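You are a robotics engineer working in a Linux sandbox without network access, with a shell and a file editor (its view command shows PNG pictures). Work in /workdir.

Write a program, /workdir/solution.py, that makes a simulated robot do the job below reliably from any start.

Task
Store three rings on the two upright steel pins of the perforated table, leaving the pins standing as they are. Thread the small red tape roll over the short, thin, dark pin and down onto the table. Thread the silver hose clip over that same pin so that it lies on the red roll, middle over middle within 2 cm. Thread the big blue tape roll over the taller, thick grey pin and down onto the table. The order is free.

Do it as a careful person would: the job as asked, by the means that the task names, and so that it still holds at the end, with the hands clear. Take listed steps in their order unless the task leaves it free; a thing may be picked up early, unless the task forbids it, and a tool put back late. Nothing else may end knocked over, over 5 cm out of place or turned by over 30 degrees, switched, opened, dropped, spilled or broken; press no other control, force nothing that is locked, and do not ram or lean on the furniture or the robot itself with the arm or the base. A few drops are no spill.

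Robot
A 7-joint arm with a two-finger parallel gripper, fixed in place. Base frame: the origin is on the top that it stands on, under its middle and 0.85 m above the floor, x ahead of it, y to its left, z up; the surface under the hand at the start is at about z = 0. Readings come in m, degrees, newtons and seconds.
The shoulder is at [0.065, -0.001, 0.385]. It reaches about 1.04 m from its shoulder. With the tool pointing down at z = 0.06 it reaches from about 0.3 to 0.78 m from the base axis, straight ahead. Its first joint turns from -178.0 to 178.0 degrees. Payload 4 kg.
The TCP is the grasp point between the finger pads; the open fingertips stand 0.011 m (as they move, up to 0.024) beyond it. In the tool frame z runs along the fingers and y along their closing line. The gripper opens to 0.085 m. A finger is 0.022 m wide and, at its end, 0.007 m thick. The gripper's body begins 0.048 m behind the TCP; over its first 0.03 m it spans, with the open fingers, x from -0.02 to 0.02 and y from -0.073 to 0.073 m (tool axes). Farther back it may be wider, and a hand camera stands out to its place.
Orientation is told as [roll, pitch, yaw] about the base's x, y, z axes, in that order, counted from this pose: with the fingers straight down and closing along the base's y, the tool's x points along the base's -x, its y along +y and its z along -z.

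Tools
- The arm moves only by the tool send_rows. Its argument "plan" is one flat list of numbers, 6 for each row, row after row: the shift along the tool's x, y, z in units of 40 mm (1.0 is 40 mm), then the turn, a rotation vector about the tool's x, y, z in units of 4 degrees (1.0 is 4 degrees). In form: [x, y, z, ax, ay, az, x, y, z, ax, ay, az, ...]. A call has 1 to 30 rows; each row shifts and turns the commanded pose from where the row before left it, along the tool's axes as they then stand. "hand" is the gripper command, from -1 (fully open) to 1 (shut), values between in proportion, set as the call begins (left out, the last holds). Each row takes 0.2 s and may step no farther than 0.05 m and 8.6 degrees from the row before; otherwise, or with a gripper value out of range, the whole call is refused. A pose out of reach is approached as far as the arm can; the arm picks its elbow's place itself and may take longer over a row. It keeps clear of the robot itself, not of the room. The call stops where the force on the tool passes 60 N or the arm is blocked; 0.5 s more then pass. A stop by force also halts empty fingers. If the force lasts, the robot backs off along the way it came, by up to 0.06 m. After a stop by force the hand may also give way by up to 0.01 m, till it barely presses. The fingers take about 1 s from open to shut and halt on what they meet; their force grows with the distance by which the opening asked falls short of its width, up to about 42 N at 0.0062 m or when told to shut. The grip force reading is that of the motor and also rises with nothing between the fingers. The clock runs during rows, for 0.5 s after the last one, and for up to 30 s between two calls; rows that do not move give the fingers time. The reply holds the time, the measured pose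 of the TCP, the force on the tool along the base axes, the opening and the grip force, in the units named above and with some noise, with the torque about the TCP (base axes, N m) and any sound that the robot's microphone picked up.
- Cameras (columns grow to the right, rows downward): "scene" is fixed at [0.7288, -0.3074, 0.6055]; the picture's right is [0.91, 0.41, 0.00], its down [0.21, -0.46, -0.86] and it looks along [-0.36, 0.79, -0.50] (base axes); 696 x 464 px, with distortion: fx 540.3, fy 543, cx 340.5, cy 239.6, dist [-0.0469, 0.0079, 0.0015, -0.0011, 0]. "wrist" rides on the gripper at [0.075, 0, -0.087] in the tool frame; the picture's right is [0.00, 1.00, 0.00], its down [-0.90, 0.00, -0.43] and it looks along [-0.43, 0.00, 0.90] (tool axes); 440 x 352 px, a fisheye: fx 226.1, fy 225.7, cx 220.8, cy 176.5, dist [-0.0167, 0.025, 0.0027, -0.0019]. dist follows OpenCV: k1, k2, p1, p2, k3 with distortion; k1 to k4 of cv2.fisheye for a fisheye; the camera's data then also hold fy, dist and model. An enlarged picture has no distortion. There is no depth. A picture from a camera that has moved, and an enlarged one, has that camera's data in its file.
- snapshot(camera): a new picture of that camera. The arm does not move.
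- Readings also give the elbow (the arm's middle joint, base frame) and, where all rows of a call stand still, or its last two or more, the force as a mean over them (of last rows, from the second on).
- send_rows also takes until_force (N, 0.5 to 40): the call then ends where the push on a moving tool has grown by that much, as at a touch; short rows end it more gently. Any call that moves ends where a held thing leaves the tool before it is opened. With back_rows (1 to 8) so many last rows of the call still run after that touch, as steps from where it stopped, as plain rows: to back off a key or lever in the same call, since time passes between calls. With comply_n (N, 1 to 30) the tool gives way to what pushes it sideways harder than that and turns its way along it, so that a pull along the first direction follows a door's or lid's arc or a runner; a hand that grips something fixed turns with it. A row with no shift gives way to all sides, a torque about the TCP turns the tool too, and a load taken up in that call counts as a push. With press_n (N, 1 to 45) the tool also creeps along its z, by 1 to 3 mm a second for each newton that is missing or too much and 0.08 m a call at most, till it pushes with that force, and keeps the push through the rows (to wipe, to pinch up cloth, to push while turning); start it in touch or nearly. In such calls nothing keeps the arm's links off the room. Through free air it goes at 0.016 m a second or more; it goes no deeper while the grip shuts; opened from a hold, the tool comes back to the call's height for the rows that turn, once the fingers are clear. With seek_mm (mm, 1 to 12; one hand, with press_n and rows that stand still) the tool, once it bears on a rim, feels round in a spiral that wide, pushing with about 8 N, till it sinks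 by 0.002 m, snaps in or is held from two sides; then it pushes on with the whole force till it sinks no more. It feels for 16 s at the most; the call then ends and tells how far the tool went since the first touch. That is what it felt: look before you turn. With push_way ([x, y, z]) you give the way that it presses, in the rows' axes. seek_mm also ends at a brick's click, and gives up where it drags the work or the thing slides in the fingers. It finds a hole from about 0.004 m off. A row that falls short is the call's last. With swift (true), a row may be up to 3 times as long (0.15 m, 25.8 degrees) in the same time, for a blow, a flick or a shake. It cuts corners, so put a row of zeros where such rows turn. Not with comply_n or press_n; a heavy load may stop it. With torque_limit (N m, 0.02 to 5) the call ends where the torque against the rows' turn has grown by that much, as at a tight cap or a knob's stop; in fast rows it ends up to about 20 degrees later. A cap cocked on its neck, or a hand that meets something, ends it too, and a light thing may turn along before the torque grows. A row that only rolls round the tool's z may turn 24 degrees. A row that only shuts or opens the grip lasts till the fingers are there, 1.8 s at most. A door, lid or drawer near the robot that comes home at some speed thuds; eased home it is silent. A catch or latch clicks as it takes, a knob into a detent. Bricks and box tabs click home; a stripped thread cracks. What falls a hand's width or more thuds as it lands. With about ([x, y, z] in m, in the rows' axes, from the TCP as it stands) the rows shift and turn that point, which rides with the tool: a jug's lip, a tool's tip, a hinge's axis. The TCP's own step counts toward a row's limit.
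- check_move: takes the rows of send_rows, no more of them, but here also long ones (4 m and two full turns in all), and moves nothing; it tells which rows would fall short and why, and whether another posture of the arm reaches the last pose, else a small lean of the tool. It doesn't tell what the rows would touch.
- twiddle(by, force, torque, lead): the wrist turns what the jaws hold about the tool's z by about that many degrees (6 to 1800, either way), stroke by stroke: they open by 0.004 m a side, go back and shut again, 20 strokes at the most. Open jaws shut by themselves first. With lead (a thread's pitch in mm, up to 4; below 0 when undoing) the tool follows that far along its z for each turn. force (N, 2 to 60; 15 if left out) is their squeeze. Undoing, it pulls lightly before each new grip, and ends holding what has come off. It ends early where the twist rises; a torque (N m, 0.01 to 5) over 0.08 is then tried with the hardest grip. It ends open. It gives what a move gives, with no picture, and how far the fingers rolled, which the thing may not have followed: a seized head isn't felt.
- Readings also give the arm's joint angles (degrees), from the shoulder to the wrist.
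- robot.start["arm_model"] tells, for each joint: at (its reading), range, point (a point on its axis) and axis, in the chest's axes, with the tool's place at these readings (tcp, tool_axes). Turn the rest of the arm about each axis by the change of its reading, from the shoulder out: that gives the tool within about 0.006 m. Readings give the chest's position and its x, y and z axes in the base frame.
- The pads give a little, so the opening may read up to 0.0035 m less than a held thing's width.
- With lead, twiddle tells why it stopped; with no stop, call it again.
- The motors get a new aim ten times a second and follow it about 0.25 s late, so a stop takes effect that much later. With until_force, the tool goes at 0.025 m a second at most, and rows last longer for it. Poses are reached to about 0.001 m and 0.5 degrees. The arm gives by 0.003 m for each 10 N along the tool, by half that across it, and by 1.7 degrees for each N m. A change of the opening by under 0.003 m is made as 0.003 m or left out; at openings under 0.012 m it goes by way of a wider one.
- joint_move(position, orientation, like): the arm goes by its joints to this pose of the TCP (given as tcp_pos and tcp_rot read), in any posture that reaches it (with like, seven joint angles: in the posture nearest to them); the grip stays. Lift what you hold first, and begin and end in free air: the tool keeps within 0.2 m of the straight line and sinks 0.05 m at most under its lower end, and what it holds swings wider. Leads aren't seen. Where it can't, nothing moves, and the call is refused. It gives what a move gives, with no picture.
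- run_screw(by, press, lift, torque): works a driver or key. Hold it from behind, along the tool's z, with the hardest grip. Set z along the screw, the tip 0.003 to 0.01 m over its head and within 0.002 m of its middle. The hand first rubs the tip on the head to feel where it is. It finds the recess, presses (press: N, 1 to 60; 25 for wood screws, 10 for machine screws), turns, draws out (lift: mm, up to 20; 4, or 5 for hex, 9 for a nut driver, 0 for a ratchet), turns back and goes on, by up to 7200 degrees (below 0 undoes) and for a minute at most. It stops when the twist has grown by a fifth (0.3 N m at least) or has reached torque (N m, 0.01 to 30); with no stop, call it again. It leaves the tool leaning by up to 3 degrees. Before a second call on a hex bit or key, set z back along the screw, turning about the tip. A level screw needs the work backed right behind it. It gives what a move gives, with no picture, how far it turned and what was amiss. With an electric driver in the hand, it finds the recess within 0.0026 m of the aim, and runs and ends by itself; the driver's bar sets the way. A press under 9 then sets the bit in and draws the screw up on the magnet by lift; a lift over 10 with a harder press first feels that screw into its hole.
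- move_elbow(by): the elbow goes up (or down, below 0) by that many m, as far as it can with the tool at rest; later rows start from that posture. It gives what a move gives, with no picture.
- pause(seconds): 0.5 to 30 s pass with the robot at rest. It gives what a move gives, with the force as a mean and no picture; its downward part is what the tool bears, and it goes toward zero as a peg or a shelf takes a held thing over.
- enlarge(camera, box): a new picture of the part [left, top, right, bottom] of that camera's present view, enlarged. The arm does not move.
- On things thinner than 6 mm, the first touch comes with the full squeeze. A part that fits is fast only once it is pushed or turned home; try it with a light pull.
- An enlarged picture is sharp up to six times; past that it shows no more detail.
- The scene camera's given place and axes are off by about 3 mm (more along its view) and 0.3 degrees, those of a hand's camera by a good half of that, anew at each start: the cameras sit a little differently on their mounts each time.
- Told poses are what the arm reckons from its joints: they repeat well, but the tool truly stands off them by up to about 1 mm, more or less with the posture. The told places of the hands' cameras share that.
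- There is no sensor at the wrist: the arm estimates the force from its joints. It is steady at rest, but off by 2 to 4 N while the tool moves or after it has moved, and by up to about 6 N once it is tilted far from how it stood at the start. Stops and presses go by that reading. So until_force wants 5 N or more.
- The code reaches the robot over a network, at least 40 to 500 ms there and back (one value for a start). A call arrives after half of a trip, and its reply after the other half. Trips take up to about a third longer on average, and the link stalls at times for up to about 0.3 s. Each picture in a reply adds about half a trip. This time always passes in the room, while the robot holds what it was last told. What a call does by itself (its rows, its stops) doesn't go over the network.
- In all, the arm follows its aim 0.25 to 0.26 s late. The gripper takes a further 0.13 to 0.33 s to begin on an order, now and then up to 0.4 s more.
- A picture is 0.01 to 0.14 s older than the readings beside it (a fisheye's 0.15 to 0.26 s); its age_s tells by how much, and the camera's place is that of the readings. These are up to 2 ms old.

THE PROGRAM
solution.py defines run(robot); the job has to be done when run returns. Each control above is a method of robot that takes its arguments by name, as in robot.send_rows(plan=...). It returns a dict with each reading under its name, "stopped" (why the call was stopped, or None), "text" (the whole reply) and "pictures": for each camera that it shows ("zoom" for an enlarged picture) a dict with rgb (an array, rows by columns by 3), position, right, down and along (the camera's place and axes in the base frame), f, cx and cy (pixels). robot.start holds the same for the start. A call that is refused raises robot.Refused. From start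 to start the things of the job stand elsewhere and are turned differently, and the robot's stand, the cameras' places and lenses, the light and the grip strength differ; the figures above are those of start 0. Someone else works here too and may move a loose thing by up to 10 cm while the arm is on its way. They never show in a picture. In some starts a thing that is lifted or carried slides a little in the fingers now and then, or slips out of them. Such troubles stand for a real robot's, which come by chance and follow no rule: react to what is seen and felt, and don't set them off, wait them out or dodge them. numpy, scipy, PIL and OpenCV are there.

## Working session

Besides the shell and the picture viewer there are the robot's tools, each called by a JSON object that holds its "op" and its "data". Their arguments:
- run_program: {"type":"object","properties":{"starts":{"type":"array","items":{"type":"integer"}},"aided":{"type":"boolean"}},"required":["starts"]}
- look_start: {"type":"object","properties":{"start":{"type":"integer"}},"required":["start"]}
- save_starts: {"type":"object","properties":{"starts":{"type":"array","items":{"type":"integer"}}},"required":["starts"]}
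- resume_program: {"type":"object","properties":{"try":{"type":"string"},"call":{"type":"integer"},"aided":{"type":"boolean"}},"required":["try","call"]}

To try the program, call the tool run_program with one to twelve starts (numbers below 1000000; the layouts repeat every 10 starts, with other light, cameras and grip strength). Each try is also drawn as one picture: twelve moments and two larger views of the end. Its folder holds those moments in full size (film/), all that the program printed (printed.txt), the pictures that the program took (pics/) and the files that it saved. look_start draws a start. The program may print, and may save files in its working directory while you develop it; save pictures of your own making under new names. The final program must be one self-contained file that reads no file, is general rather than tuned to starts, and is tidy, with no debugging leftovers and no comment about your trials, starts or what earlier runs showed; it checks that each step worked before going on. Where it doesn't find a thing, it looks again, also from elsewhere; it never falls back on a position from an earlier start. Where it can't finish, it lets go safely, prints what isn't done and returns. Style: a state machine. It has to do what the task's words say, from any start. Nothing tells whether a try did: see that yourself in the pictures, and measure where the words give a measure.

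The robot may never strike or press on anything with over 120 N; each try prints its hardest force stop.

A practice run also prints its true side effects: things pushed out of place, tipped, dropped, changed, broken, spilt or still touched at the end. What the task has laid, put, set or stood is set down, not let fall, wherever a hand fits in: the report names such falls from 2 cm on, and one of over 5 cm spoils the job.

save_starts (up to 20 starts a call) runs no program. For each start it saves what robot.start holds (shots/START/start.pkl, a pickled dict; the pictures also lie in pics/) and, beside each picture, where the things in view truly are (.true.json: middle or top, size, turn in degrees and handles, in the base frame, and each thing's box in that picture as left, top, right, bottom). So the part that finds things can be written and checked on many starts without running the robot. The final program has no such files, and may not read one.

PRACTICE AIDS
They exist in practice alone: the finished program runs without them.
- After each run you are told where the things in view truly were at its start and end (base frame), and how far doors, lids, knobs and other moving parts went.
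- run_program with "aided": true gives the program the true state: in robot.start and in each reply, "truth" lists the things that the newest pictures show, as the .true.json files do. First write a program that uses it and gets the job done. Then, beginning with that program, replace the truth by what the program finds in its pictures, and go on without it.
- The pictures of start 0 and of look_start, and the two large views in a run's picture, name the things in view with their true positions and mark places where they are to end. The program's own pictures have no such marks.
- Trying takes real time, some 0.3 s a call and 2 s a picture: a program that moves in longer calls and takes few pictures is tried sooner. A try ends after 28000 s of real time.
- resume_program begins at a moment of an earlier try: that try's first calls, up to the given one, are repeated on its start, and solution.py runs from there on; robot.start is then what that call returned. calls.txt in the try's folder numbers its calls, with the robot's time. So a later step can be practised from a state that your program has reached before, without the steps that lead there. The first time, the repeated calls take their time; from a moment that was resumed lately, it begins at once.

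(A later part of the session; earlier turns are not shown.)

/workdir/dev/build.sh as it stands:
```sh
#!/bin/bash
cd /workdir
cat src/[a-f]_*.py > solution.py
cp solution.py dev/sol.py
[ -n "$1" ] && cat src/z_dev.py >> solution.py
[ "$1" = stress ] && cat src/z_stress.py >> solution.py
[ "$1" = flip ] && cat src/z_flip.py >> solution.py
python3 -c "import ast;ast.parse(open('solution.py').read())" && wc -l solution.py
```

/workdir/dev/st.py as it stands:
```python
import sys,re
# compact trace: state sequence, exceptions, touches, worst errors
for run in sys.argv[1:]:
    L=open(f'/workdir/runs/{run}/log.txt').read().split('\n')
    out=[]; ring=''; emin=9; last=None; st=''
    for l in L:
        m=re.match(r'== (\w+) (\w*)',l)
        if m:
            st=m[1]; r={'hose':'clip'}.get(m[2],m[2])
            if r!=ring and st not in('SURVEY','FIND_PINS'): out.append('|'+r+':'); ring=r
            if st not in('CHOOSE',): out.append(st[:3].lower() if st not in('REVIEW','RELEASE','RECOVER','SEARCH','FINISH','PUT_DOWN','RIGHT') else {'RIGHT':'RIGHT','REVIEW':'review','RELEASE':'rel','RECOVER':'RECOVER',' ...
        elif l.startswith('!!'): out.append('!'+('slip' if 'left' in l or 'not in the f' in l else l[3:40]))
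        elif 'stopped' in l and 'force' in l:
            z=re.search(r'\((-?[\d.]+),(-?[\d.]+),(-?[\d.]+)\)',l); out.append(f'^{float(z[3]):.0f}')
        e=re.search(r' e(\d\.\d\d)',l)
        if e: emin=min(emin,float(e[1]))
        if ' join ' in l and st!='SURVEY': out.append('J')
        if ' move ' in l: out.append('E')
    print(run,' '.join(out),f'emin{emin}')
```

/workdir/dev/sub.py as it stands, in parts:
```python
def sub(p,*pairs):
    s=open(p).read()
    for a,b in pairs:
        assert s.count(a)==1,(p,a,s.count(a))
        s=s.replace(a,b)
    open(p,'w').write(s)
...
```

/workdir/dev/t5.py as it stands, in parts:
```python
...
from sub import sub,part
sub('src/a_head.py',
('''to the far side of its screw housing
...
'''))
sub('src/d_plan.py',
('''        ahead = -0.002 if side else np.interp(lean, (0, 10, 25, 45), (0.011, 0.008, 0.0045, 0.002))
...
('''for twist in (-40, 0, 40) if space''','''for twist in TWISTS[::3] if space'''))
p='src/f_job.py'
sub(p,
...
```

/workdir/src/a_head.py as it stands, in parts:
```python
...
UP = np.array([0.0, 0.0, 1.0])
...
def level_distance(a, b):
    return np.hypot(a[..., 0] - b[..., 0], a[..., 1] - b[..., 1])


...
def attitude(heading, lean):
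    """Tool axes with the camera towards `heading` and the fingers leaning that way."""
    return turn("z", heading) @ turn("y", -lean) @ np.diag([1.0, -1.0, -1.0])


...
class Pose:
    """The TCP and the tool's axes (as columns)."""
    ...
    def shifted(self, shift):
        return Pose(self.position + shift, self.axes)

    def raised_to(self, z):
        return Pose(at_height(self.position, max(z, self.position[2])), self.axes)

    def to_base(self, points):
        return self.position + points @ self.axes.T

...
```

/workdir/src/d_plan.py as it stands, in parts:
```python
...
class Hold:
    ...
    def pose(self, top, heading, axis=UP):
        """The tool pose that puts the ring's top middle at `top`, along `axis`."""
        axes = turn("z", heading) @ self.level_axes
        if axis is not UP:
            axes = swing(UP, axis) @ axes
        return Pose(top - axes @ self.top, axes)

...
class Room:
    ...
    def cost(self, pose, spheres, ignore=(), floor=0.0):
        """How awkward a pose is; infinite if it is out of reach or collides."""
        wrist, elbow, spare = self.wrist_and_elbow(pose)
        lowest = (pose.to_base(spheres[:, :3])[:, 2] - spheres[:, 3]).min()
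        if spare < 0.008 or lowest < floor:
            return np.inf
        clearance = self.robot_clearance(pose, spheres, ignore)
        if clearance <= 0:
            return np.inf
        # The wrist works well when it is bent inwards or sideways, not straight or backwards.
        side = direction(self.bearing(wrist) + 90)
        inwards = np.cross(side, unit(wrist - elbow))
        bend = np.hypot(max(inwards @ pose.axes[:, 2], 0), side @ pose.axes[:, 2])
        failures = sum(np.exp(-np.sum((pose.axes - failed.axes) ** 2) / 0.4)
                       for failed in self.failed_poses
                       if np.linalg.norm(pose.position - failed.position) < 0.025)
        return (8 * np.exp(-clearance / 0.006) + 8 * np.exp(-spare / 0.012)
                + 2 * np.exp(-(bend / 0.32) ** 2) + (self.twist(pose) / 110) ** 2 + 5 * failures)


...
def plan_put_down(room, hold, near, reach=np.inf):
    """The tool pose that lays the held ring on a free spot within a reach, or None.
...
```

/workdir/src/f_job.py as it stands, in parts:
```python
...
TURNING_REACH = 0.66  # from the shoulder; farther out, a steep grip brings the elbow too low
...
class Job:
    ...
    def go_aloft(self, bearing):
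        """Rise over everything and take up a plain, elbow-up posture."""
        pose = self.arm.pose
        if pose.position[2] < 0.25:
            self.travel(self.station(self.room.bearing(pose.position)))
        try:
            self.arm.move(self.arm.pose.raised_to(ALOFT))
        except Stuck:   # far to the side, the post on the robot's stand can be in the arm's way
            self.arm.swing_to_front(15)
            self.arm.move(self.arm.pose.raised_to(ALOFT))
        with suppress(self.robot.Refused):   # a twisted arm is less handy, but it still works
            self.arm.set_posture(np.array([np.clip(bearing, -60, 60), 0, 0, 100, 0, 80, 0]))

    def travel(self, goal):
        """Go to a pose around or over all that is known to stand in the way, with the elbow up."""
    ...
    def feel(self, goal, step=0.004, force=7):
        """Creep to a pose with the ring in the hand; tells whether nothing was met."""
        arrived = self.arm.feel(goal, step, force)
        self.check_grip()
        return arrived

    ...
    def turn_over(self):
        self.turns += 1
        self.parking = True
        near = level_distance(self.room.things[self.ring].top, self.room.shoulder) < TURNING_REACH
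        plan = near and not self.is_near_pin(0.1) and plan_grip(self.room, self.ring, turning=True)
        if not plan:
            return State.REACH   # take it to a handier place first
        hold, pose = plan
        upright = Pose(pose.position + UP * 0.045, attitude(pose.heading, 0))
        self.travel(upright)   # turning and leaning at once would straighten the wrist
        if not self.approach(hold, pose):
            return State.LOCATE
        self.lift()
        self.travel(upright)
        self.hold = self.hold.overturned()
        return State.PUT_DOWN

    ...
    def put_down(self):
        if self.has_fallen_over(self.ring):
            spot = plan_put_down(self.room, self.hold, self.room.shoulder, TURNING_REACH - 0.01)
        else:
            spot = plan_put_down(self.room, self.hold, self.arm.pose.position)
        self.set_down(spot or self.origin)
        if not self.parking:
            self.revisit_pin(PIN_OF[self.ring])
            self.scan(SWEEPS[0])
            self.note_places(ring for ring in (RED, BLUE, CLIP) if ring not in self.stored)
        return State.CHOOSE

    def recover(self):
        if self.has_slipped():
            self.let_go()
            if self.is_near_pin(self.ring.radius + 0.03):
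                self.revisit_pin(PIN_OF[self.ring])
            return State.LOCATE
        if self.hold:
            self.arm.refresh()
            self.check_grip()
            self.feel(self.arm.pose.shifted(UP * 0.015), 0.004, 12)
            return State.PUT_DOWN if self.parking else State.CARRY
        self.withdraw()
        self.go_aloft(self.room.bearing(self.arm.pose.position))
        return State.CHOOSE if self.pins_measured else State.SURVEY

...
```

```bash
cd /workdir; python3 - <<'E'
import sys; sys.path.insert(0,'dev')
from sub import sub, part
sub('src/a_head.py',
('''    def to_base(self, points):
''','''    def upright(self, rise):
        """A pose above this one, with the same heading and the fingers straight down."""
        return Pose(self.position + UP * rise, attitude(self.heading, 0))

    def to_base(self, points):
'''))
sub('src/d_plan.py',
("if np.linalg.norm(pose.position - failed.position) < 0.025)","if level_distance(pose.position, failed.position) < 0.025)"))
sub('src/f_job.py',
('''        upright = Pose(pose.position + UP * 0.045, attitude(pose.heading, 0))
        self.travel(upright)   # turning and leaning at once would straighten the wrist
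''','''        self.travel(pose.upright(0.045))   # turning and leaning at once would flip the wrist
'''),
('''        self.travel(upright)
''','''        self.travel(pose.upright(0.045))
'''),
('''            spot = plan_put_down(self.room, self.hold, self.room.shoulder, TURNING_REACH - 0.01)
''','''            spot = plan_put_down(self.room, self.hold, self.room.shoulder, TURNING_REACH - 0.01)
            self.travel((spot or self.origin).upright(0.04))
'''),
('''            self.feel(self.arm.pose.shifted(UP * 0.015), 0.004, 12)
''','''            pose = self.arm.pose
            self.feel(pose.raised_to(min(pose.position[2] + 0.015, 0.14)), 0.004, 12)
'''))
E
dev/build.sh flip; awk 'length>100' src/[a-f]*.py
```

```text
1687 solution.py
```

{"op": "run_program", "data": {"starts": [3011,3021,3031,3032,3038,3035], "aided": true}}

```text
start 3011: the program ran to its end; ended at 1403 s after 781 calls; force stops 0; side effects: hose clip tipped; picture: runs/033_start3011/film.png
truly, at the start (base frame, m): insulating tape middle [0.594, 0.356, 0.01], turned -49.0 degrees; short stop pin middle [0.5, 0.4, 0.005], turned 90.0 degrees; hose clip middle [0.48, 0.566, 0.006], turned 169.0 degrees; masking tape middle [0.609, 0.61, 0.013], turned 144.0 degrees; long stop pin middle [0.35, 0.55, 0.023], turned 90.0 degrees; grey metal block middle [0.315, 0.166, 0.144], turned 90.0 degrees; steel base plate middle [0.284, 0.169, 0.01], turned 90.0 degrees; touch sensor switch middle [0.196, 0.614, 0.072], slid to 0.0 (shut 0.0, open 0.012); laser cladding head middle [0.214, 0.617, 0.042], turned -59.0 degrees; fibre dust cap middle [0.309, 0.676, 0.04], turned -59.0 degrees
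truly, at the end (base frame, m): insulating tape middle [0.499, 0.399, 0.01], turned -43.0 degrees; short stop pin middle [0.5, 0.4, 0.005], turned 90.0 degrees; hose clip middle [0.58, 0.331, 0.019], turned 31.0 degrees; masking tape middle [0.346, 0.538, 0.013], turned 159.0 degrees; long stop pin middle [0.35, 0.55, 0.023], turned 90.0 degrees; fibre dust cap middle [0.309, 0.676, 0.04], turned -59.0 degrees; touch sensor switch middle [0.196, 0.614, 0.072], slid to 0.0 (shut 0.0, open 0.012); laser cladding head middle [0.214, 0.617, 0.042], turned -59.0 degrees; worn copper nozzle middle [0.091, 0.543, 0.04], turned -59.0 degrees; grey metal block middle [0.315, 0.166, 0.144], turned 90.0 degrees; steel base plate middle [0.284, 0.169, 0.01], turned 90.0 degrees; flange nut middle [0.05, 0.25, 0.052], turned 90.0 degrees
truly, parts that move: touch sensor switch slides from 0 (shut) to 12 (open) mm: 0 at the start, 0 to 0 on the way, 0 at the end; degreaser bottle trigger turns from 0 (shut) to 20 (open) degrees: -0 at the start, -0 to -0 on the way, -0 at the end; gauge lifting lever turns from 0 (shut) to 60 (open) degrees: 60 at the start, 60 to 60 on the way, 60 at the end; gauge plunger slides from 0 (shut) to 40 (open) mm: 35.1 at the start, 35.1 to 35.1 on the way, 35.1 at the end
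Step PUT_DOWN was cut short: stopped in row 6: the held thing left the tool; the commanded pose is now the measured one
Not done: the hose clip is not stored on the short pin.

start 3021: the program ran to its end; ended at 972 s after 514 calls; force stops 0; side effects: none; picture: runs/033_start3021/film.png
truly, at the start (base frame, m): insulating tape middle [0.594, 0.356, 0.01], turned -49.0 degrees; short stop pin middle [0.5, 0.4, 0.005], turned 90.0 degrees; hose clip middle [0.48, 0.566, 0.006], turned 169.0 degrees; masking tape middle [0.609, 0.61, 0.013], turned 144.0 degrees; long stop pin middle [0.35, 0.55, 0.023], turned 90.0 degrees; grey metal block middle [0.315, 0.166, 0.144], turned 90.0 degrees; nozzle tray middle [0.59, -0.16, 0.007], turned 92.0 degrees; new copper nozzle middle [0.591, -0.205, 0.033], turned 90.0 degrees; steel base plate middle [0.284, 0.169, 0.01], turned 90.0 degrees
truly, at the end (base frame, m): insulating tape middle [0.5, 0.4, 0.01], turned -43.0 degrees; short stop pin middle [0.5, 0.4, 0.005], turned 90.0 degrees; hose clip middle [0.504, 0.398, 0.025], turned 50.0 degrees; masking tape middle [0.344, 0.539, 0.013], turned 168.0 degrees; long stop pin middle [0.35, 0.55, 0.023], turned 90.0 degrees; touch sensor switch middle [0.196, 0.614, 0.072], slid to 0.0 (shut 0.0, open 0.012); fibre dust cap middle [0.309, 0.676, 0.04], turned -59.0 degrees; laser cladding head middle [0.214, 0.617, 0.042], turned -59.0 degrees; worn copper nozzle middle [0.091, 0.543, 0.04], turned -59.0 degrees; grey metal block middle [0.315, 0.166, 0.144], turned 90.0 degrees; steel base plate middle [0.284, 0.169, 0.01], turned 90.0 degrees; flange nut middle [0.05, 0.25, 0.052], turned 90.0 degrees; strap clamp middle [0.041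, 0.248, 0.014], turned 102.0 degrees
truly, parts that move: touch sensor switch slides from 0 (shut) to 12 (open) mm: 0 at the start, 0 to 0 on the way, 0 at the end
Step GRIP was cut short: the ring is not in the fingers
Step CARRY was cut short: stopped in row 6: the held thing left the tool; the commanded pose is now the measured one
Step TURN_OVER was cut short: the ring is not in the fingers
Step GRIP was cut short: the ring is not in the fingers
All three rings are stored on their pins.

start 3031: the program ran to its end; ended at 462 s after 270 calls; force stops 0; side effects: none; picture: runs/033_start3031/film.png
truly, at the start (base frame, m): insulating tape middle [0.594, 0.356, 0.01], turned -49.0 degrees; short stop pin middle [0.5, 0.4, 0.005], turned 90.0 degrees; hose clip middle [0.48, 0.566, 0.006], turned 169.0 degrees; masking tape middle [0.609, 0.61, 0.013], turned 144.0 degrees; long stop pin middle [0.35, 0.55, 0.023], turned 90.0 degrees; grey metal block middle [0.315, 0.166, 0.144], turned 90.0 degrees; nozzle tray middle [0.59, -0.16, 0.007], turned 92.0 degrees; new copper nozzle middle [0.591, -0.205, 0.033], turned 90.0 degrees; steel base plate middle [0.284, 0.169, 0.01], turned 90.0 degrees; dusting brush middle [0.422, -0.268, 0.008], turned -180.0 degrees
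truly, at the end (base frame, m): insulating tape middle [0.5, 0.4, 0.01], turned -41.0 degrees; short stop pin middle [0.5, 0.4, 0.005], turned 90.0 degrees; hose clip middle [0.506, 0.399, 0.025], turned 73.0 degrees; masking tape middle [0.344, 0.538, 0.013], turned 160.0 degrees; long stop pin middle [0.35, 0.55, 0.023], turned 90.0 degrees; touch sensor switch middle [0.196, 0.614, 0.072], slid to 0.0 (shut 0.0, open 0.012); fibre dust cap middle [0.309, 0.676, 0.04], turned -59.0 degrees; laser cladding head middle [0.214, 0.617, 0.042], turned -59.0 degrees; worn copper nozzle middle [0.091, 0.543, 0.04], turned -59.0 degrees; grey metal block middle [0.315, 0.166, 0.144], turned 90.0 degrees; steel base plate middle [0.284, 0.169, 0.01], turned 90.0 degrees; flange nut middle [0.05, 0.25, 0.052], turned 90.0 degrees
truly, parts that move: touch sensor switch slides from 0 (shut) to 12 (open) mm: 0 at the start, 0 to 0 on the way, 0 at the end
All three rings are stored on their pins.

start 3032: the program ran to its end; ended at 598 s after 337 calls; force stops 0; side effects: none; picture: runs/033_start3032/film.png
truly, at the start (base frame, m): insulating tape middle [0.588, 0.427, 0.01], turned -147.0 degrees; short stop pin middle [0.5, 0.4, 0.005], turned 90.0 degrees; hose clip middle [0.442, 0.601, 0.006], turned 180.0 degrees; masking tape middle [0.672, 0.287, 0.013], turned -15.0 degrees; long stop pin middle [0.35, 0.55, 0.023], turned 90.0 degrees; grey metal block middle [0.315, 0.166, 0.144], turned 90.0 degrees; nozzle tray middle [0.59, -0.16, 0.007], turned 92.0 degrees; new copper nozzle middle [0.591, -0.205, 0.033], turned 90.0 degrees; dusting brush middle [0.422, -0.268, 0.008], turned -180.0 degrees
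truly, at the end (base frame, m): insulating tape middle [0.5, 0.4, 0.01], turned -141.0 degrees; short stop pin middle [0.5, 0.4, 0.005], turned 90.0 degrees; hose clip middle [0.497, 0.399, 0.025], turned -64.0 degrees; masking tape middle [0.359, 0.542, 0.013], turned 27.0 degrees; long stop pin middle [0.35, 0.55, 0.023], turned 90.0 degrees; fibre dust cap middle [0.309, 0.676, 0.04], turned -59.0 degrees; touch sensor switch middle [0.196, 0.614, 0.072], slid to 0.0 (shut 0.0, open 0.012); laser cladding head middle [0.214, 0.617, 0.042], turned -59.0 degrees; worn copper nozzle middle [0.091, 0.543, 0.04], turned -59.0 degrees; grey metal block middle [0.315, 0.166, 0.144], turned 90.0 degrees; steel base plate middle [0.284, 0.169, 0.01], turned 90.0 degrees; flange nut middle [0.05, 0.25, 0.052], turned 90.0 degrees
truly, parts that move: touch sensor switch slides from 0 (shut) to 12 (open) mm: 0 at the start, 0 to 0 on the way, 0 at the end
Step CARRY was cut short: stopped in row 4: the held thing left the tool; the commanded pose is now the measured one
All three rings are stored on their pins.

start 3038: the program ran to its end; ended at 1255 s after 630 calls; force stops 0; side effects: hose clip tipped; picture: runs/033_start3038/film.png
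truly, at the start (base frame, m): insulating tape middle [0.56, 0.091, 0.01], turned -87.0 degrees; short stop pin middle [0.5, 0.4, 0.005], turned 90.0 degrees; hose clip middle [0.502, 0.46, 0.006], turned 131.0 degrees; masking tape middle [0.655, 0.478, 0.013], turned -170.0 degrees; long stop pin middle [0.35, 0.55, 0.023], turned 90.0 degrees; grey metal block middle [0.316, 0.166, 0.144], turned 90.0 degrees; steel base plate middle [0.284, 0.169, 0.01], turned 90.0 degrees; flange nut middle [0.05, 0.25, 0.052], turned 90.0 degrees; touch sensor switch middle [0.196, 0.614, 0.072], slid to 0.0 (shut 0.0, open 0.012); laser cladding head middle [0.214, 0.617, 0.042], turned -59.0 degrees; worn copper nozzle middle [0.091, 0.543, 0.04], turned -59.0 degrees; strap clamp middle [0.041, 0.248, 0.014], turned 102.0 degrees; fibre dust cap middle [0.309, 0.676, 0.04], turned -59.0 degrees
truly, at the end (base frame, m): insulating tape middle [0.501, 0.399, 0.01], turned -44.0 degrees; short stop pin middle [0.499, 0.399, 0.005], turned 90.0 degrees; hose clip middle [0.528, 0.291, 0.019], turned 51.0 degrees; masking tape middle [0.361, 0.544, 0.013], turned -148.0 degrees; long stop pin middle [0.35, 0.55, 0.023], turned 90.0 degrees; fibre dust cap middle [0.309, 0.676, 0.04], turned -59.0 degrees; touch sensor switch middle [0.196, 0.614, 0.072], slid to 0.0 (shut 0.0, open 0.012); laser cladding head middle [0.214, 0.617, 0.042], turned -59.0 degrees; worn copper nozzle middle [0.091, 0.543, 0.04], turned -59.0 degrees; grey metal block middle [0.316, 0.166, 0.144], turned 90.0 degrees; steel base plate middle [0.284, 0.169, 0.01], turned 90.0 degrees
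truly, parts that move: touch sensor switch slides from 0 (shut) to 12 (open) mm: 0 at the start, 0 to 0 on the way, 0 at the end
Step GRIP was cut short: the ring is not in the fingers
Step TURN_OVER was cut short: the ring is not in the fingers
Step PUT_DOWN was cut short: stopped in row 5: the held thing left the tool; the commanded pose is now the measured one
Step TURN_OVER was cut short: a pose is out of reach
Step CARRY was cut short: stopped in row 6: the held thing left the tool; the commanded pose is now the measured one
Step RIGHT was cut short: the ring is not in the fingers
Step SEARCH was cut short: a pose is out of reach
Not done: the hose clip is not stored on the short pin.

start 3035: the program ran to its end; ended at 673 s after 335 calls; force stops 0; side effects: none; picture: runs/033_start3035/film.png
truly, at the start (base frame, m): insulating tape middle [0.514, 0.178, 0.01], turned 163.0 degrees; short stop pin middle [0.5, 0.4, 0.005], turned 90.0 degrees; hose clip middle [0.561, 0.659, 0.006], turned 92.0 degrees; masking tape middle [0.616, 0.445, 0.013], turned 142.0 degrees; long stop pin middle [0.35, 0.55, 0.023], turned 90.0 degrees; worn copper nozzle middle [0.091, 0.543, 0.04], turned -59.0 degrees; touch sensor switch middle [0.196, 0.614, 0.072], slid to 0.0 (shut 0.0, open 0.012); flange nut middle [0.05, 0.25, 0.052], turned 90.0 degrees; laser cladding head middle [0.214, 0.617, 0.042], turned -59.0 degrees; strap clamp middle [0.041, 0.248, 0.014], turned 102.0 degrees; grey metal block middle [0.315, 0.166, 0.144], turned 90.0 degrees; fibre dust cap middle [0.309, 0.676, 0.04], turned -59.0 degrees
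truly, at the end (base frame, m): insulating tape middle [0.5, 0.4, 0.01], turned 180.0 degrees; short stop pin middle [0.5, 0.4, 0.005], turned 90.0 degrees; hose clip middle [0.497, 0.399, 0.025], turned -57.0 degrees; masking tape middle [0.362, 0.544, 0.013], turned 179.0 degrees; long stop pin middle [0.35, 0.55, 0.023], turned 90.0 degrees; fibre dust cap middle [0.309, 0.676, 0.04], turned -59.0 degrees; touch sensor switch middle [0.196, 0.614, 0.072], slid to 0.0 (shut 0.0, open 0.012); laser cladding head middle [0.214, 0.617, 0.042], turned -59.0 degrees; worn copper nozzle middle [0.091, 0.543, 0.04], turned -59.0 degrees; grey metal block middle [0.315, 0.166, 0.144], turned 90.0 degrees; steel base plate middle [0.284, 0.169, 0.01], turned 90.0 degrees; flange nut middle [0.05, 0.25, 0.052], turned 90.0 degrees
truly, parts that move: touch sensor switch slides from 0 (shut) to 12 (open) mm: 0 at the start, 0 to 0 on the way, 0 at the end
Step GRIP was cut short: the ring is not in the fingers
Step CARRY was cut short: stopped in row 11: the held thing left the tool; the commanded pose is now the measured one
Step PUT_DOWN was cut short: stopped in row 1: the held thing left the tool; the commanded pose is now the measured one
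All three rings are stored on their pins.
```

```bash
cd /workdir && ls && ls src dev runs | head -150 && python3 dev/st.py 033_start3011 033_start3038 | head -150
```

```text
dev
pics
runs
shots
solution.py
src
src_v1
src_v2
src_v3
start0
dev:
base.py
build.sh
c1.py
cam.py
ch.py
ch2.py
data.py
final_v1.py
final_v2.py
fp.py
h1.py
h2.py
h3.py
h4.py
h5.py
ih.py
lg.sh
low.py
mont.py
ov.py
p1.py
p2.py
p3.py
p4.py
p5.py
p6.py
pn.py
py.py
rm.py
sol.py
st.py
sub.py
t1.py
t2.py
t3.py
t4.py
t5.py
tidy.py
up.py
up2.py
x1.py
x2.py
x3.py

runs:
002_start0
003_start0
003_start1
003_start2
003_start3
003_start4
003_start5
003_start6
003_start7
003_start8
003_start9
004_start0
005_start0
006_start0
006_start10
007_start11
007_start12
007_start13
007_start14
007_start16
007_start18
008_start11
009_start11
009_start20
009_start22
010_start11
010_start22
011_start23
011_start24
011_start25
011_start26
011_start27
011_start28
011_start29
012_start30
012_start31
012_start32
012_start33
012_start34
012_start35
012_start36
012_start37
012_start38
012_start39
012_start40
012_start41
013_start32
013_start37
014_start42
014_start43
014_start44
014_start45
014_start46
014_start47
015_start48
015_start49
015_start50
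015_start51
015_start52
015_start53
016_start54
016_start55
016_start56
016_start57
016_start58
016_start59
017_start60
017_start61
017_start62
017_start63
017_start64
017_start65
017_start66
017_start67
017_start68
017_start69
017_start70
017_start71
018_start72
018_start73
018_start77
018_start79
019_start100
019_start101
019_start102
019_start103
019_start104
019_start105
019_start106
019_start107
019_start108
019_start109
021_start100
027_start100
027_start1017
027_start1035
027_start1046
027_start1052
027_start1069
027_start1077
027_start1078
027_start1093
027_start6
028_start2000
033_start3011 sur fin E |red: loc rea gri car thr sea ^26 rel loc |clip: loc tur rea gri PUTDOWN ^25 |blue: loc rea E E gri car thr sea ^38 rel loc J J |clip: loc tur E E PUTDOWN E E !slip RECOVER loc SEARCH E E E E E loc E SEARCH E E E E E E E loc E SEARCH E E E E E E E E E review end emin0.41
033_start3038 sur fin E |red: loc rea loc SEARCH rea gri car thr sea ^23 rel loc |clip: loc tur rea gri !slip RECOVER loc tur rea gri PUTDOWN ^26 |blue: loc rea E gri car E thr sea ^37 rel loc J |clip: loc tur E ^50 !slip RECOVER loc E tur E PUTDOWN E E !slip RECOVER loc SEARCH RIGHT E PUTDOWN ^30 loc E tur E E !Stuck a pose is out of reach RECOVER E E E J J J J loc tur E E E PUTDOWN E ^29 loc !FLIPPED tur E E E PUTDOWN E E ^29 loc rea gri car !slip RECOVER loc SEARCH RIGHT !slip RECOVER loc SEARCH E E E E RIGHT rea loc E SEARCH E E !Stuck a pose is out of reach RECOVER E J J J J loc SEARCH E J J J J E RIGHT rea loc SEARCH E E J J J J E RIGHT rea review E end emin0.37
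```

```bash
cd /workdir && wc -l src/*.py && cat src/f_job.py
```

```text
  163 src/a_head.py
  283 src/b_vision.py
   66 src/c_map.py
  371 src/d_plan.py
  129 src/e_arm.py
  591 src/f_job.py
   73 src/z_dev.py
   26 src/z_exp.py
   11 src/z_flip.py
   23 src/z_stress.py
 1736 total


# ---------------------------------------------------------------------- the state machine

class State(Enum):
    SURVEY = auto()      # sweep the camera over the table and map it
    FIND_PINS = auto()   # measure both pins, and with them the camera's mount
    CHOOSE = auto()      # take up the next ring that is not stored
    LOCATE = auto()      # look closely where the ring should be
    SEARCH = auto()      # look for it further afield
    RIGHT = auto()       # pick it up to lay it flat, if it leans or stands on edge
    TURN_OVER = auto()   # pick it up to turn it back, if it has fallen upside down
    REACH = auto()       # bring the open fingers around it
    GRIP = auto()        # shut them and lift it
    CARRY = auto()       # bring it over its pin
    THREAD = auto()      # lower it until the pin is through
    SEAT = auto()        # lower it until it bears
    RELEASE = auto()     # let go and withdraw
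    PUT_DOWN = auto()    # lay it on a free spot instead
    RECOVER = auto()     # get clear after a slip or a stopped move
    REVIEW = auto()      # inspect all that is stored
    FINISH = auto()      # leave the hand empty and clear, and report


SWEEPS = ((8, 22, 36, 50, 64), (71, 57, 43, 29, 15, 1), (-13, -27, -41), (78, 92))
MAP_LOW, MAP_HIGH = np.array([-0.1, -0.6]), np.array([1.0, 1.0])
MAX_PICKS = 20        # for each ring
MAX_SETBACKS = 3      # for each ring: times that it is not found or cannot be gripped
MAX_TURNS = 6         # picks spent on turning the clip back over
MAX_MISHAPS = 40      # slips and stopped moves in all
ALOFT = 0.42          # height of the TCP at which the arm may change its posture
TURNING_REACH = 0.66  # from the shoulder; farther out, a steep grip brings the elbow too low
CARRY_HEIGHT = 0.035  # of a ring's foot over the table
HOVER_GAP = 0.012     # of a ring's foot over its pin
GRIP_RANGE = {RED: (0.056, 0.066), CLIP: (0.037, 0.055), BLUE: (0.013, 0.028)}

# Ways to look at a thing, as (lean of the tool, slant of the line of sight).
CLOSE_STYLES = ((0, -20), (20, 20), (30, 20), (40, 20), (45, 40))
WIDE_STYLES = ((20, 0), (30, 15), (45, 35))


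class Job:
    def __init__(self, robot):
        self.robot = robot
        self.arm = Arm(robot)
        self.room = Room(robot.start["arm_model"], robot.start["chest position"])
        self.surveys = self.mishaps = self.turns = 0
        self.wide_views, self.search_views = [], []
        self.pins_measured = False
        self.stored = set()
        self.picks = dict.fromkeys(PIN_OF, 0)
        self.setbacks = dict.fromkeys(PIN_OF, 0)
        self.upper_faces = {}    # of the rings, before they were first picked
        self.ring = None         # the ring in work
        self.parking = False     # whether it is only being moved out of the way
        self.planned = None      # how it should sit in the fingers
        self.hold = None         # how it does, while it is gripped
        self.origin = None       # the pose at which it was gripped
        self.heading = 0.0       # of the tool at the pin
        self.alignments = 0      # over the pin with this grip

    def run(self):
        state = State.SURVEY
        while state is not State.FINISH:
            try:
                state = getattr(self, state.name.lower())()
            except Exception as trouble:   # whatever cuts a step short: get clear, look again
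                print(f"Step {state.name} was cut short: {trouble}")
                self.mishaps += 1
                state = State.RECOVER if self.mishaps < MAX_MISHAPS else State.FINISH
        self.finish()

    # ---- moving

    def station(self, bearing, radius=0.46, z=0.35, lean=22):
        """A pose high over the table, at a bearing from the shoulder."""
        position = at_height(self.room.shoulder, z) + radius * direction(bearing)
        return Pose(position, attitude(bearing, lean))

    def go_aloft(self, bearing):
        """Rise over everything and take up a plain, elbow-up posture."""
        pose = self.arm.pose
        if pose.position[2] < 0.25:
            self.travel(self.station(self.room.bearing(pose.position)))
        try:
            self.arm.move(self.arm.pose.raised_to(ALOFT))
        except Stuck:   # far to the side, the post on the robot's stand can be in the arm's way
            self.arm.swing_to_front(15)
            self.arm.move(self.arm.pose.raised_to(ALOFT))
        with suppress(self.robot.Refused):   # a twisted arm is less handy, but it still works
            self.arm.set_posture(np.array([np.clip(bearing, -60, 60), 0, 0, 100, 0, 80, 0]))

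    def travel(self, goal):
        """Go to a pose around or over all that is known to stand in the way, with the elbow up."""
        route = plan_route(self.room, self.arm.pose, goal, hand_spheres(self.arm.gap), self.hold)
        try:
            if route is None:
                raise Stuck("there is no clear way")
            for corner in route:
                legs = int(self.arm.pose.difference(corner)[1] / 22) + 1
                for pose in self.arm.pose.towards(corner, np.arange(1, legs + 1) / legs):
                    self.arm.move(pose, 0.12 if self.hold else 0.2)
                    self.arm.raise_elbow(self.room.wrist_and_elbow(pose)[1][2])
        except Stuck:
            if not self.has_slipped():
                self.room.failed_poses.append(goal)
            raise
        self.check_grip()

    def feel(self, goal, step=0.004, force=7):
        """Creep to a pose with the ring in the hand; tells whether nothing was met."""
        arrived = self.arm.feel(goal, step, force)
        self.check_grip()
        return arrived

    def withdraw(self):
        """Lift the empty hand straight up, out of the things around it."""
        pose = self.arm.pose
        pins = [pin.height for pin in PINS if pin in self.room.things
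                and level_distance(pose.position, self.room.things[pin].top) < 0.1]
        self.arm.feel(pose.raised_to(max(pins, default=BLUE.height) + 0.045), 0.005, 12)

    def has_slipped(self):
        if self.hold is None:
            return False
        least, most = GRIP_RANGE[self.ring]
        reported = "left the tool" in (self.arm.reading["stopped"] or "")
        return reported or not least < self.arm.gap < most

    def check_grip(self):
        if self.has_slipped():
            raise Stuck("the ring is not in the fingers")

    def approach(self, hold, pose):
        """Bring the open fingers around the ring; tells whether it lies between them."""
        ring, arm = self.ring, self.arm
        self.picks[ring] += 1
        arm.open(APPROACH_GAP[ring])
        self.travel(pose.shifted(UP * 0.045))
        shift = self.shift_of(ring)
        if shift is None:
            return False
        self.planned, self.origin = hold, pose.shifted(shift)
        arm.move(self.origin.shifted(UP * 0.03), 0.1)
        arm.feel(self.origin, 0.005, 8)
        if self.shift_of(ring) is not None:
            if arm.pose.position[2] < self.origin.position[2] + 0.003:
                return True
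            self.room.failed_poses.append(self.origin)
        self.withdraw()
        return False

    def lift(self):
        """Shut the fingers on the ring and raise it off its place."""
        self.arm.shut()
        self.hold = replace(self.planned, gap=max(self.planned.gap, self.arm.gap))
        if self.has_slipped():
            self.room.failed_poses.append(self.origin)
        self.check_grip()
        self.feel(self.arm.pose.shifted(UP * CARRY_HEIGHT), 0.005, 12)

    def let_go(self):
        """Open just enough to free the ring, note where it should lie, and withdraw."""
        ring, top = self.ring, self.hold.sighting(self.arm.pose).top
        on_pin = level_distance(top, self.room.things[PIN_OF[ring]].top) < ring.bore
        foot = SEAT_HEIGHT[ring] if on_pin else 0.0
        self.room.things[ring] = Sighting(at_height(top, foot + ring.height), UP)
        gap, self.hold = self.hold.gap + RELEASE_SLACK[ring], None
        self.arm.open(gap)
        self.withdraw()

    # ---- looking

    def viewpoint(self, target, twist, styles, distance):
        """A clear pose from which the camera sees the target in one of the styles, or None."""
        options = []
        hand = hand_spheres(FULL_GAP)
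        for (lean, slant), change, farther in product(styles, (0, 25, -25, 50, -50),
                                                      (0, 0.05, 0.12, 0.2)):
            heading = self.room.bearing(target) + np.clip(twist + change, -90, 90)
            camera = target - (distance + farther) * attitude(heading, slant)[:, 2]
            axes = attitude(heading, lean)
            pose = Pose(camera - axes @ self.arm.camera_place, axes)
            if self.room.robot_clearance(pose, hand) > 0.015:
                cost = self.room.cost(pose, hand, floor=0.05) + abs(change) / 15 + 30 * farther
                options.append((cost, pose))
        return cheapest(options)

    def face(self, target, twist=0, styles=CLOSE_STYLES, distance=0.21):
        """Bring the camera to bear on a point; tells whether that is possible."""
        pose = self.viewpoint(target, twist, styles, distance)
        if pose is not None:
            if self.arm.is_twisted:
                self.go_aloft(self.room.bearing(target))
            self.travel(pose)
            if self.arm.gap < FULL_GAP - 0.004:
                self.arm.open(FULL_GAP)
        return pose is not None

    def taken(self, shape, stacked=False):
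        """Other things that would mislead the search for a colourless shape, as (top, radius)."""
        if shape is CLIP:
            others, share = (RED, TALL_PIN) if stacked else (RED, *PINS), 0.6
        else:
            others, share = () if shape.tint or stacked else (RED, BLUE, *PINS), 1.0
        return [(seen.top, share * other.radius) for other, seen in self.room.things.items()
                if other in others and other is not shape]

    def measure(self, shape, guess, slack=0.02):
        """Look for a shape near a guess from where the arm is; returns (view, sighting)."""
        view = self.arm.look_at(guess.top, shape.radius + slack + 0.008)
        stacked = self.pins_measured and level_distance(
            guess.top, self.room.things[PIN_OF.get(shape, shape)].top) < 0.04
        return view, recognise(shape, view, guess, slack, self.taken(shape, stacked))

    def shift_of(self, shape, limit=0.006):
        """How far a thing is from where it was noted, by another look; None if it is gone."""
        noted = self.room.things[shape]
        _, seen = self.measure(shape, noted, limit + 0.004)
        there = seen.score > SURE - 0.1 and level_distance(seen.top, noted.top) < limit
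        return at_height(seen.top - noted.top, 0) if there else None

    def pin_stands(self, pin):
        """Look at a pin again and note any change: it sits loosely, so a knock may tilt it."""
        shift = self.shift_of(pin, 0.015)
        if shift is not None and np.linalg.norm(shift) > 0.002:
            self.room.things[pin] = Sighting(self.room.things[pin].top + shift, UP)
        return shift is not None

    def revisit_pin(self, pin):
        if self.face(self.room.things[pin].top):
            self.pin_stands(pin)

    def inspect(self, ring, guess, twists=(0,)):
        """Look closely at a place, from one side after another; tells whether the ring is there."""
        for twist in twists:
            if self.face(guess.top, twist):
                _, seen = self.measure(ring, guess)
                if seen.score >= SURE:
                    self.room.things[ring] = seen
                    return True
        return False

    def inspect_upset(self, ring, guess, reach):
        """Look around a place from three sides; tells whether the ring lies askew there."""
        if ring not in SPANNED:
            return False
        near = at_height(guess.top, ring.radius)
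        views = [self.arm.look_at(near, ring.radius + reach)
                 for twist in (0, 60, -60) if self.face(near, twist)]
        seen = len(views) > 1 and recognise_upset(ring, views, near, reach, self.taken(ring))
        if seen:
            self.room.things[ring] = seen
        return bool(seen)

    def measure_pin(self, pin):
        """Looks at a pin from three sides, as (pin, view, sighting); empty if it is not found."""
        for guess in self.guesses(pin, 4):
            self.room.things[pin] = guess
            looks = []
            for twist, style in ((0, (20, 20)), (60, (0, -20)), (-60, (0, -20))):
                if self.face(guess.top, twist, (style,)):
                    view, seen = self.measure(pin, guess)
                    first = looks[0][2] if looks else seen
                    if seen.score < SURE or level_distance(seen.top, first.top) > 0.009:
                        break
                    looks.append((pin, view, seen))
            if len(looks) >= 2:
                return looks
        self.room.things.pop(pin, None)
        return []

    def measure_hold(self, least_score=0.5):
        """See how the ring sits in the fingers; tells whether it could be made out."""
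        pose = self.arm.pose
        guess = self.hold.sighting(pose)
        view = self.arm.look_at(guess.top, self.ring.radius + 0.016)
        seen = recognise_held(self.ring, view, guess)
        if seen.score < least_score or np.linalg.norm(seen.top - guess.top) > 0.008:
            self.arm.refresh()
            self.check_grip()
        if seen.score < least_score:
            return False
        self.hold = replace(self.hold, top=pose.to_tool(seen.top), axis=seen.axis @ pose.axes)
        return True

    def is_near_pin(self, distance):
        """Whether the ring in work was last noted within a distance of its pin's axis."""
        things = self.room.things
        return level_distance(things[self.ring].top, things[PIN_OF[self.ring]].top) < distance

    def is_seated(self, ring):
        """Whether the ring was last seen lying level around its pin, on what should bear it."""
        seen, pin = self.room.things[ring], PIN_OF[ring]
        play = ring.bore - pin.radius
        around_pin = level_distance(seen.top, self.room.things[pin].top) < play + 0.004
        down = abs(seen.top[2] - SEAT_HEIGHT[ring] - ring.height) < 0.005 and seen.tilt < 8
        on_red = ring is not CLIP or (
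            RED in self.stored and level_distance(seen.top, self.room.things[RED].top) < 0.02)
        return around_pin and down and on_red

    def has_fallen_over(self, ring):
        """Whether a mishap has left the ring lying on its other face."""
        seen = self.room.things.get(ring)
        return (self.mishaps > 0 and seen is not None and seen.tilt <= LEANING
                and seen.face * self.upper_faces.get(ring, 0) < 0)

    def scan(self, bearings):
        """Take pictures of the table from a row of stations."""
        self.search_views = []
        if self.arm.is_twisted:
            self.go_aloft(bearings[0])
        if self.arm.gap < FULL_GAP - 0.004:
            self.travel(self.station(bearings[0]))
            self.arm.open(FULL_GAP)
        for bearing in bearings:
            self.travel(self.station(bearing))
            self.wide_views.append(self.arm.look())
            middle = at_height(self.room.shoulder, 0) + 0.66 * direction(bearing)
            self.search_views.append(self.arm.look_at(middle, 0.25))

    def guesses(self, shape, count):
        """The likeliest places of a shape in the pictures of the latest scan."""
        return candidates(shape, self.search_views, MAP_LOW, MAP_HIGH, self.taken(shape), count)

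    def note_places(self, shapes):
        """Note where the latest scan shows each of the shapes."""
        for shape in shapes:
            for guess in self.guesses(shape, 1):
                self.room.things[shape] = guess

    # ---- the states

    def survey(self):
        if self.surveys == 2 * len(SWEEPS):
            return State.FINISH
        bearings = SWEEPS[self.surveys % len(SWEEPS)]
        way_back = np.linspace(max(bearings) + 6, min(bearings) - 4, 7)
        self.arm.open(FULL_GAP)
        self.go_aloft(way_back[0])
        self.surveys += 1
        for bearing in way_back:
            self.arm.move(self.station(bearing, 0.33, 0.45, 0))
            self.wide_views.append(self.arm.look())
        earlier = self.search_views
        self.scan(bearings)
        self.search_views += earlier
        self.room.things.clear()
        self.note_places((RED, BLUE, *PINS, CLIP))
        self.room.berths = [seen.top for shape, seen in self.room.things.items() if shape.tint]
        self.room.set_clutter(height_map(self.wide_views, MAP_LOW, MAP_HIGH, Room.CELL), MAP_LOW)
        return State.FIND_PINS

    def find_pins(self):
        looks = [self.measure_pin(pin) for pin in PINS]
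        if not all(looks):
            return State.SURVEY
        offset, places, misfit = mount_error(sum(looks, []))
        if misfit > 0.003:
            return State.SURVEY
        self.arm.mount_error = offset
        self.room.things.update({pin: Sighting(top, UP) for pin, top in places.items()})
        self.pins_measured = True
        return State.CHOOSE

    def choose(self):
        rings = [ring for ring in PIN_OF if ring not in self.stored
                 and self.picks[ring] < MAX_PICKS and self.setbacks[ring] < MAX_SETBACKS
                 and (ring is not CLIP or RED in self.stored)]
        if not rings:
            return State.REVIEW
        self.ring = min(rings, key=lambda ring: (self.setbacks[ring], self.has_fallen_over(ring)))
        self.parking = False
        return State.LOCATE

    def locate(self):
        guess = self.room.things.get(self.ring)
        if guess is None or not self.inspect(self.ring, guess):
            return State.SEARCH
        return self.after_sighting()

    def after_sighting(self):
        seen, pin = self.room.things[self.ring], PIN_OF[self.ring]
        if self.is_near_pin(self.ring.bore):
            self.pin_stands(pin)
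        if seen.face and not self.picks[self.ring]:
            self.upper_faces[self.ring] = seen.face
        if self.has_fallen_over(self.ring) and self.turns < MAX_TURNS:
            return State.TURN_OVER
        if self.is_seated(self.ring):
            self.stored.add(self.ring)
            return State.CHOOSE
        if seen.tilt > LEANING and self.inspect_upset(self.ring, seen, 0.03):
            return State.RIGHT
        if seen.top[2] < self.ring.height + 0.002 and all(
                level_distance(seen.top, berth) > 0.04 for berth in self.room.berths):
            self.room.berths.append(seen.top)
        return State.REACH

    def search(self):
        ring = self.ring
        last = self.room.things.get(ring)
        if last is not None and self.face(at_height(last.top, 0), 0, WIDE_STYLES, 0.36):
            views = [self.arm.look_at(at_height(last.top, 0), 0.17)]
            guesses = candidates(ring, views, last.top - 0.25, last.top + 0.25, self.taken(ring), 2)
            if (any(self.inspect(ring, guess) for guess in guesses)
                    or self.inspect(ring, last, (50, -50))):
                return self.after_sighting()
        seat = at_height(self.room.things[PIN_OF[ring]].top, SEAT_HEIGHT[ring] + ring.height)
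        if self.picks[ring] and self.inspect(ring, Sighting(seat, UP)):
            return self.after_sighting()
        if self.picks[ring] and self.inspect_upset(ring, last, 0.085):
            return State.RIGHT
        for bearings in SWEEPS:
            self.scan(bearings)
            guesses = self.guesses(ring, 3)
            if any(self.inspect(ring, guess, (0, 40)) for guess in guesses):
                return self.after_sighting()
            if (self.picks[ring] and ring.tint
                    and any(self.inspect_upset(ring, guess, 0.03) for guess in guesses)):
                return State.RIGHT
        self.setbacks[ring] += 1
        return State.CHOOSE

    def right(self):
        ring, arm = self.ring, self.arm
        plan = plan_righting(self.room, ring)
        if plan is None or self.picks[ring] >= MAX_PICKS:
            return State.REACH
        self.picks[ring] += 1
        self.planned, self.origin = plan
        self.parking = True
        arm.open(APPROACH_GAP[ring])
        self.travel(self.origin.shifted(UP * 0.045))
        if not arm.feel(self.origin, 0.003, 7):
            self.room.failed_poses.append(self.origin)
            self.withdraw()
            return State.CHOOSE
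        self.lift()
        return State.PUT_DOWN

    def turn_over(self):
        self.turns += 1
        self.parking = True
        near = level_distance(self.room.things[self.ring].top, self.room.shoulder) < TURNING_REACH
        plan = near and not self.is_near_pin(0.1) and plan_grip(self.room, self.ring, turning=True)
        if not plan:
            return State.REACH   # take it to a handier place first
        hold, pose = plan
        self.travel(pose.upright(0.045))   # turning and leaning at once would flip the wrist
        if not self.approach(hold, pose):
            return State.LOCATE
        self.lift()
        self.travel(pose.upright(0.045))
        self.hold = self.hold.overturned()
        return State.PUT_DOWN

    def reach(self):
        ring, room = self.ring, self.room
        plan = None if self.parking else plan_grip(room, ring, threaded=True)
        if plan is None and not self.parking:
            self.parking = True
            pin_top = room.things[PIN_OF[ring]].top
            for other, seen in room.things.items():
                in_the_way = level_distance(seen.top, pin_top) < ring.radius + other.radius + 0.04
                if in_the_way and other not in (ring, *self.stored, *PINS):
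                    self.ring = other
                    return State.LOCATE
        plan = plan or plan_grip(room, ring)
        if plan is None or self.picks[ring] >= MAX_PICKS:
            self.setbacks[ring] += 1
            return State.CHOOSE
        return State.GRIP if self.approach(*plan) else State.LOCATE

    def grip(self):
        self.alignments = 0
        self.lift()
        if not self.measure_hold():
            self.room.failed_poses.append(self.origin)
            self.feel(self.origin, 0.004, 6)
            return State.RELEASE
        return State.PUT_DOWN if self.parking else State.CARRY

    def over_pin(self, foot):
        return self.hold.pose_on_pin(self.room.things[PIN_OF[self.ring]].top, foot, self.heading)

    def carry(self):
        self.heading = plan_threading(self.room, self.hold, self.arm.pose)
        self.alignments += 1
        if self.heading is None or self.alignments > 5:
            return State.PUT_DOWN
        hover = PIN_OF[self.ring].height + HOVER_GAP
        self.travel(self.over_pin(hover))
        if not self.measure_hold():
            return State.PUT_DOWN
        distance, angle = self.arm.pose.difference(self.over_pin(hover))
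        return State.THREAD if distance < 0.005 and angle < 6 else State.CARRY

    def thread(self):
        pin = PIN_OF[self.ring]
        self.feel(self.over_pin(pin.height + 0.006))
        if self.feel(self.over_pin(pin.height - 0.010), 0.003):
            return State.SEAT
        self.feel(self.over_pin(pin.height + HOVER_GAP), 0.004, 12)
        self.measure_hold()
        return State.CARRY

    def seat(self):
        ring, rest = self.ring, SEAT_HEIGHT[self.ring]
        if self.feel(self.over_pin(rest + 0.005)):
            self.feel(self.over_pin(rest - 0.012), 0.0015, 6)
        if self.foot_height() > rest + 0.004:
            self.measure_hold(0.3)   # the pin hides part of the ring
        if self.foot_height() < rest + 0.010:
            return State.RELEASE
        self.room.failed_poses.append(self.over_pin(rest))
        self.arm.refresh()
        self.check_grip()
        hover = self.over_pin(PIN_OF[ring].height + HOVER_GAP)
        self.feel(self.arm.pose.raised_to(hover.position[2]), 0.004, 10)
        self.alignments += 1
        return State.CARRY

    def foot_height(self):
        return self.hold.sighting(self.arm.pose).top[2] - self.ring.height

    def release(self):
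        self.let_go()
        return State.LOCATE

    def set_down(self, pose):
        self.travel(pose.shifted(UP * CARRY_HEIGHT))
        self.feel(pose.shifted(-UP * 0.015), 0.003, 6)
        self.let_go()

    def put_down(self):
        if self.has_fallen_over(self.ring):
            spot = plan_put_down(self.room, self.hold, self.room.shoulder, TURNING_REACH - 0.01)
            self.travel((spot or self.origin).upright(0.04))
        else:
            spot = plan_put_down(self.room, self.hold, self.arm.pose.position)
        self.set_down(spot or self.origin)
        if not self.parking:
            self.revisit_pin(PIN_OF[self.ring])
            self.scan(SWEEPS[0])
            self.note_places(ring for ring in (RED, BLUE, CLIP) if ring not in self.stored)
        return State.CHOOSE

    def recover(self):
        if self.has_slipped():
            self.let_go()
            if self.is_near_pin(self.ring.radius + 0.03):
                self.revisit_pin(PIN_OF[self.ring])
            return State.LOCATE
        if self.hold:
            self.arm.refresh()
            self.check_grip()
            pose = self.arm.pose
            self.feel(pose.raised_to(min(pose.position[2] + 0.015, 0.14)), 0.004, 12)
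            return State.PUT_DOWN if self.parking else State.CARRY
        self.withdraw()
        self.go_aloft(self.room.bearing(self.arm.pose.position))
        return State.CHOOSE if self.pins_measured else State.SURVEY

    def review(self):
        for ring in [ring for ring in PIN_OF if ring in self.stored]:
            if not (self.inspect(ring, self.room.things[ring], (0, 50, -50))
                    and self.pin_stands(PIN_OF[ring]) and self.is_seated(ring)):
                self.stored.discard(ring)
                self.setbacks[ring] += 1
                return State.CHOOSE
        return State.FINISH

    def finish(self):
        with suppress(Stuck, self.robot.Refused):
            if self.hold and not self.has_slipped():
                self.set_down(self.origin)
        with suppress(Stuck, self.robot.Refused):
            if self.hold:
                self.arm.feel(self.arm.pose.shifted(-UP * self.arm.pose.position[2]), 0.003, 6)
                self.let_go()
            self.arm.feel(self.arm.pose.raised_to(0.16), 0.005, 15)
        missing = [ring for ring in PIN_OF if ring not in self.stored]
        for ring in missing:
            print(f"Not done: the {ring.name} is not stored on the {PIN_OF[ring].name}.")
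        if not missing:
            print("All three rings are stored on their pins.")


def run(robot):
    Job(robot).run()
```

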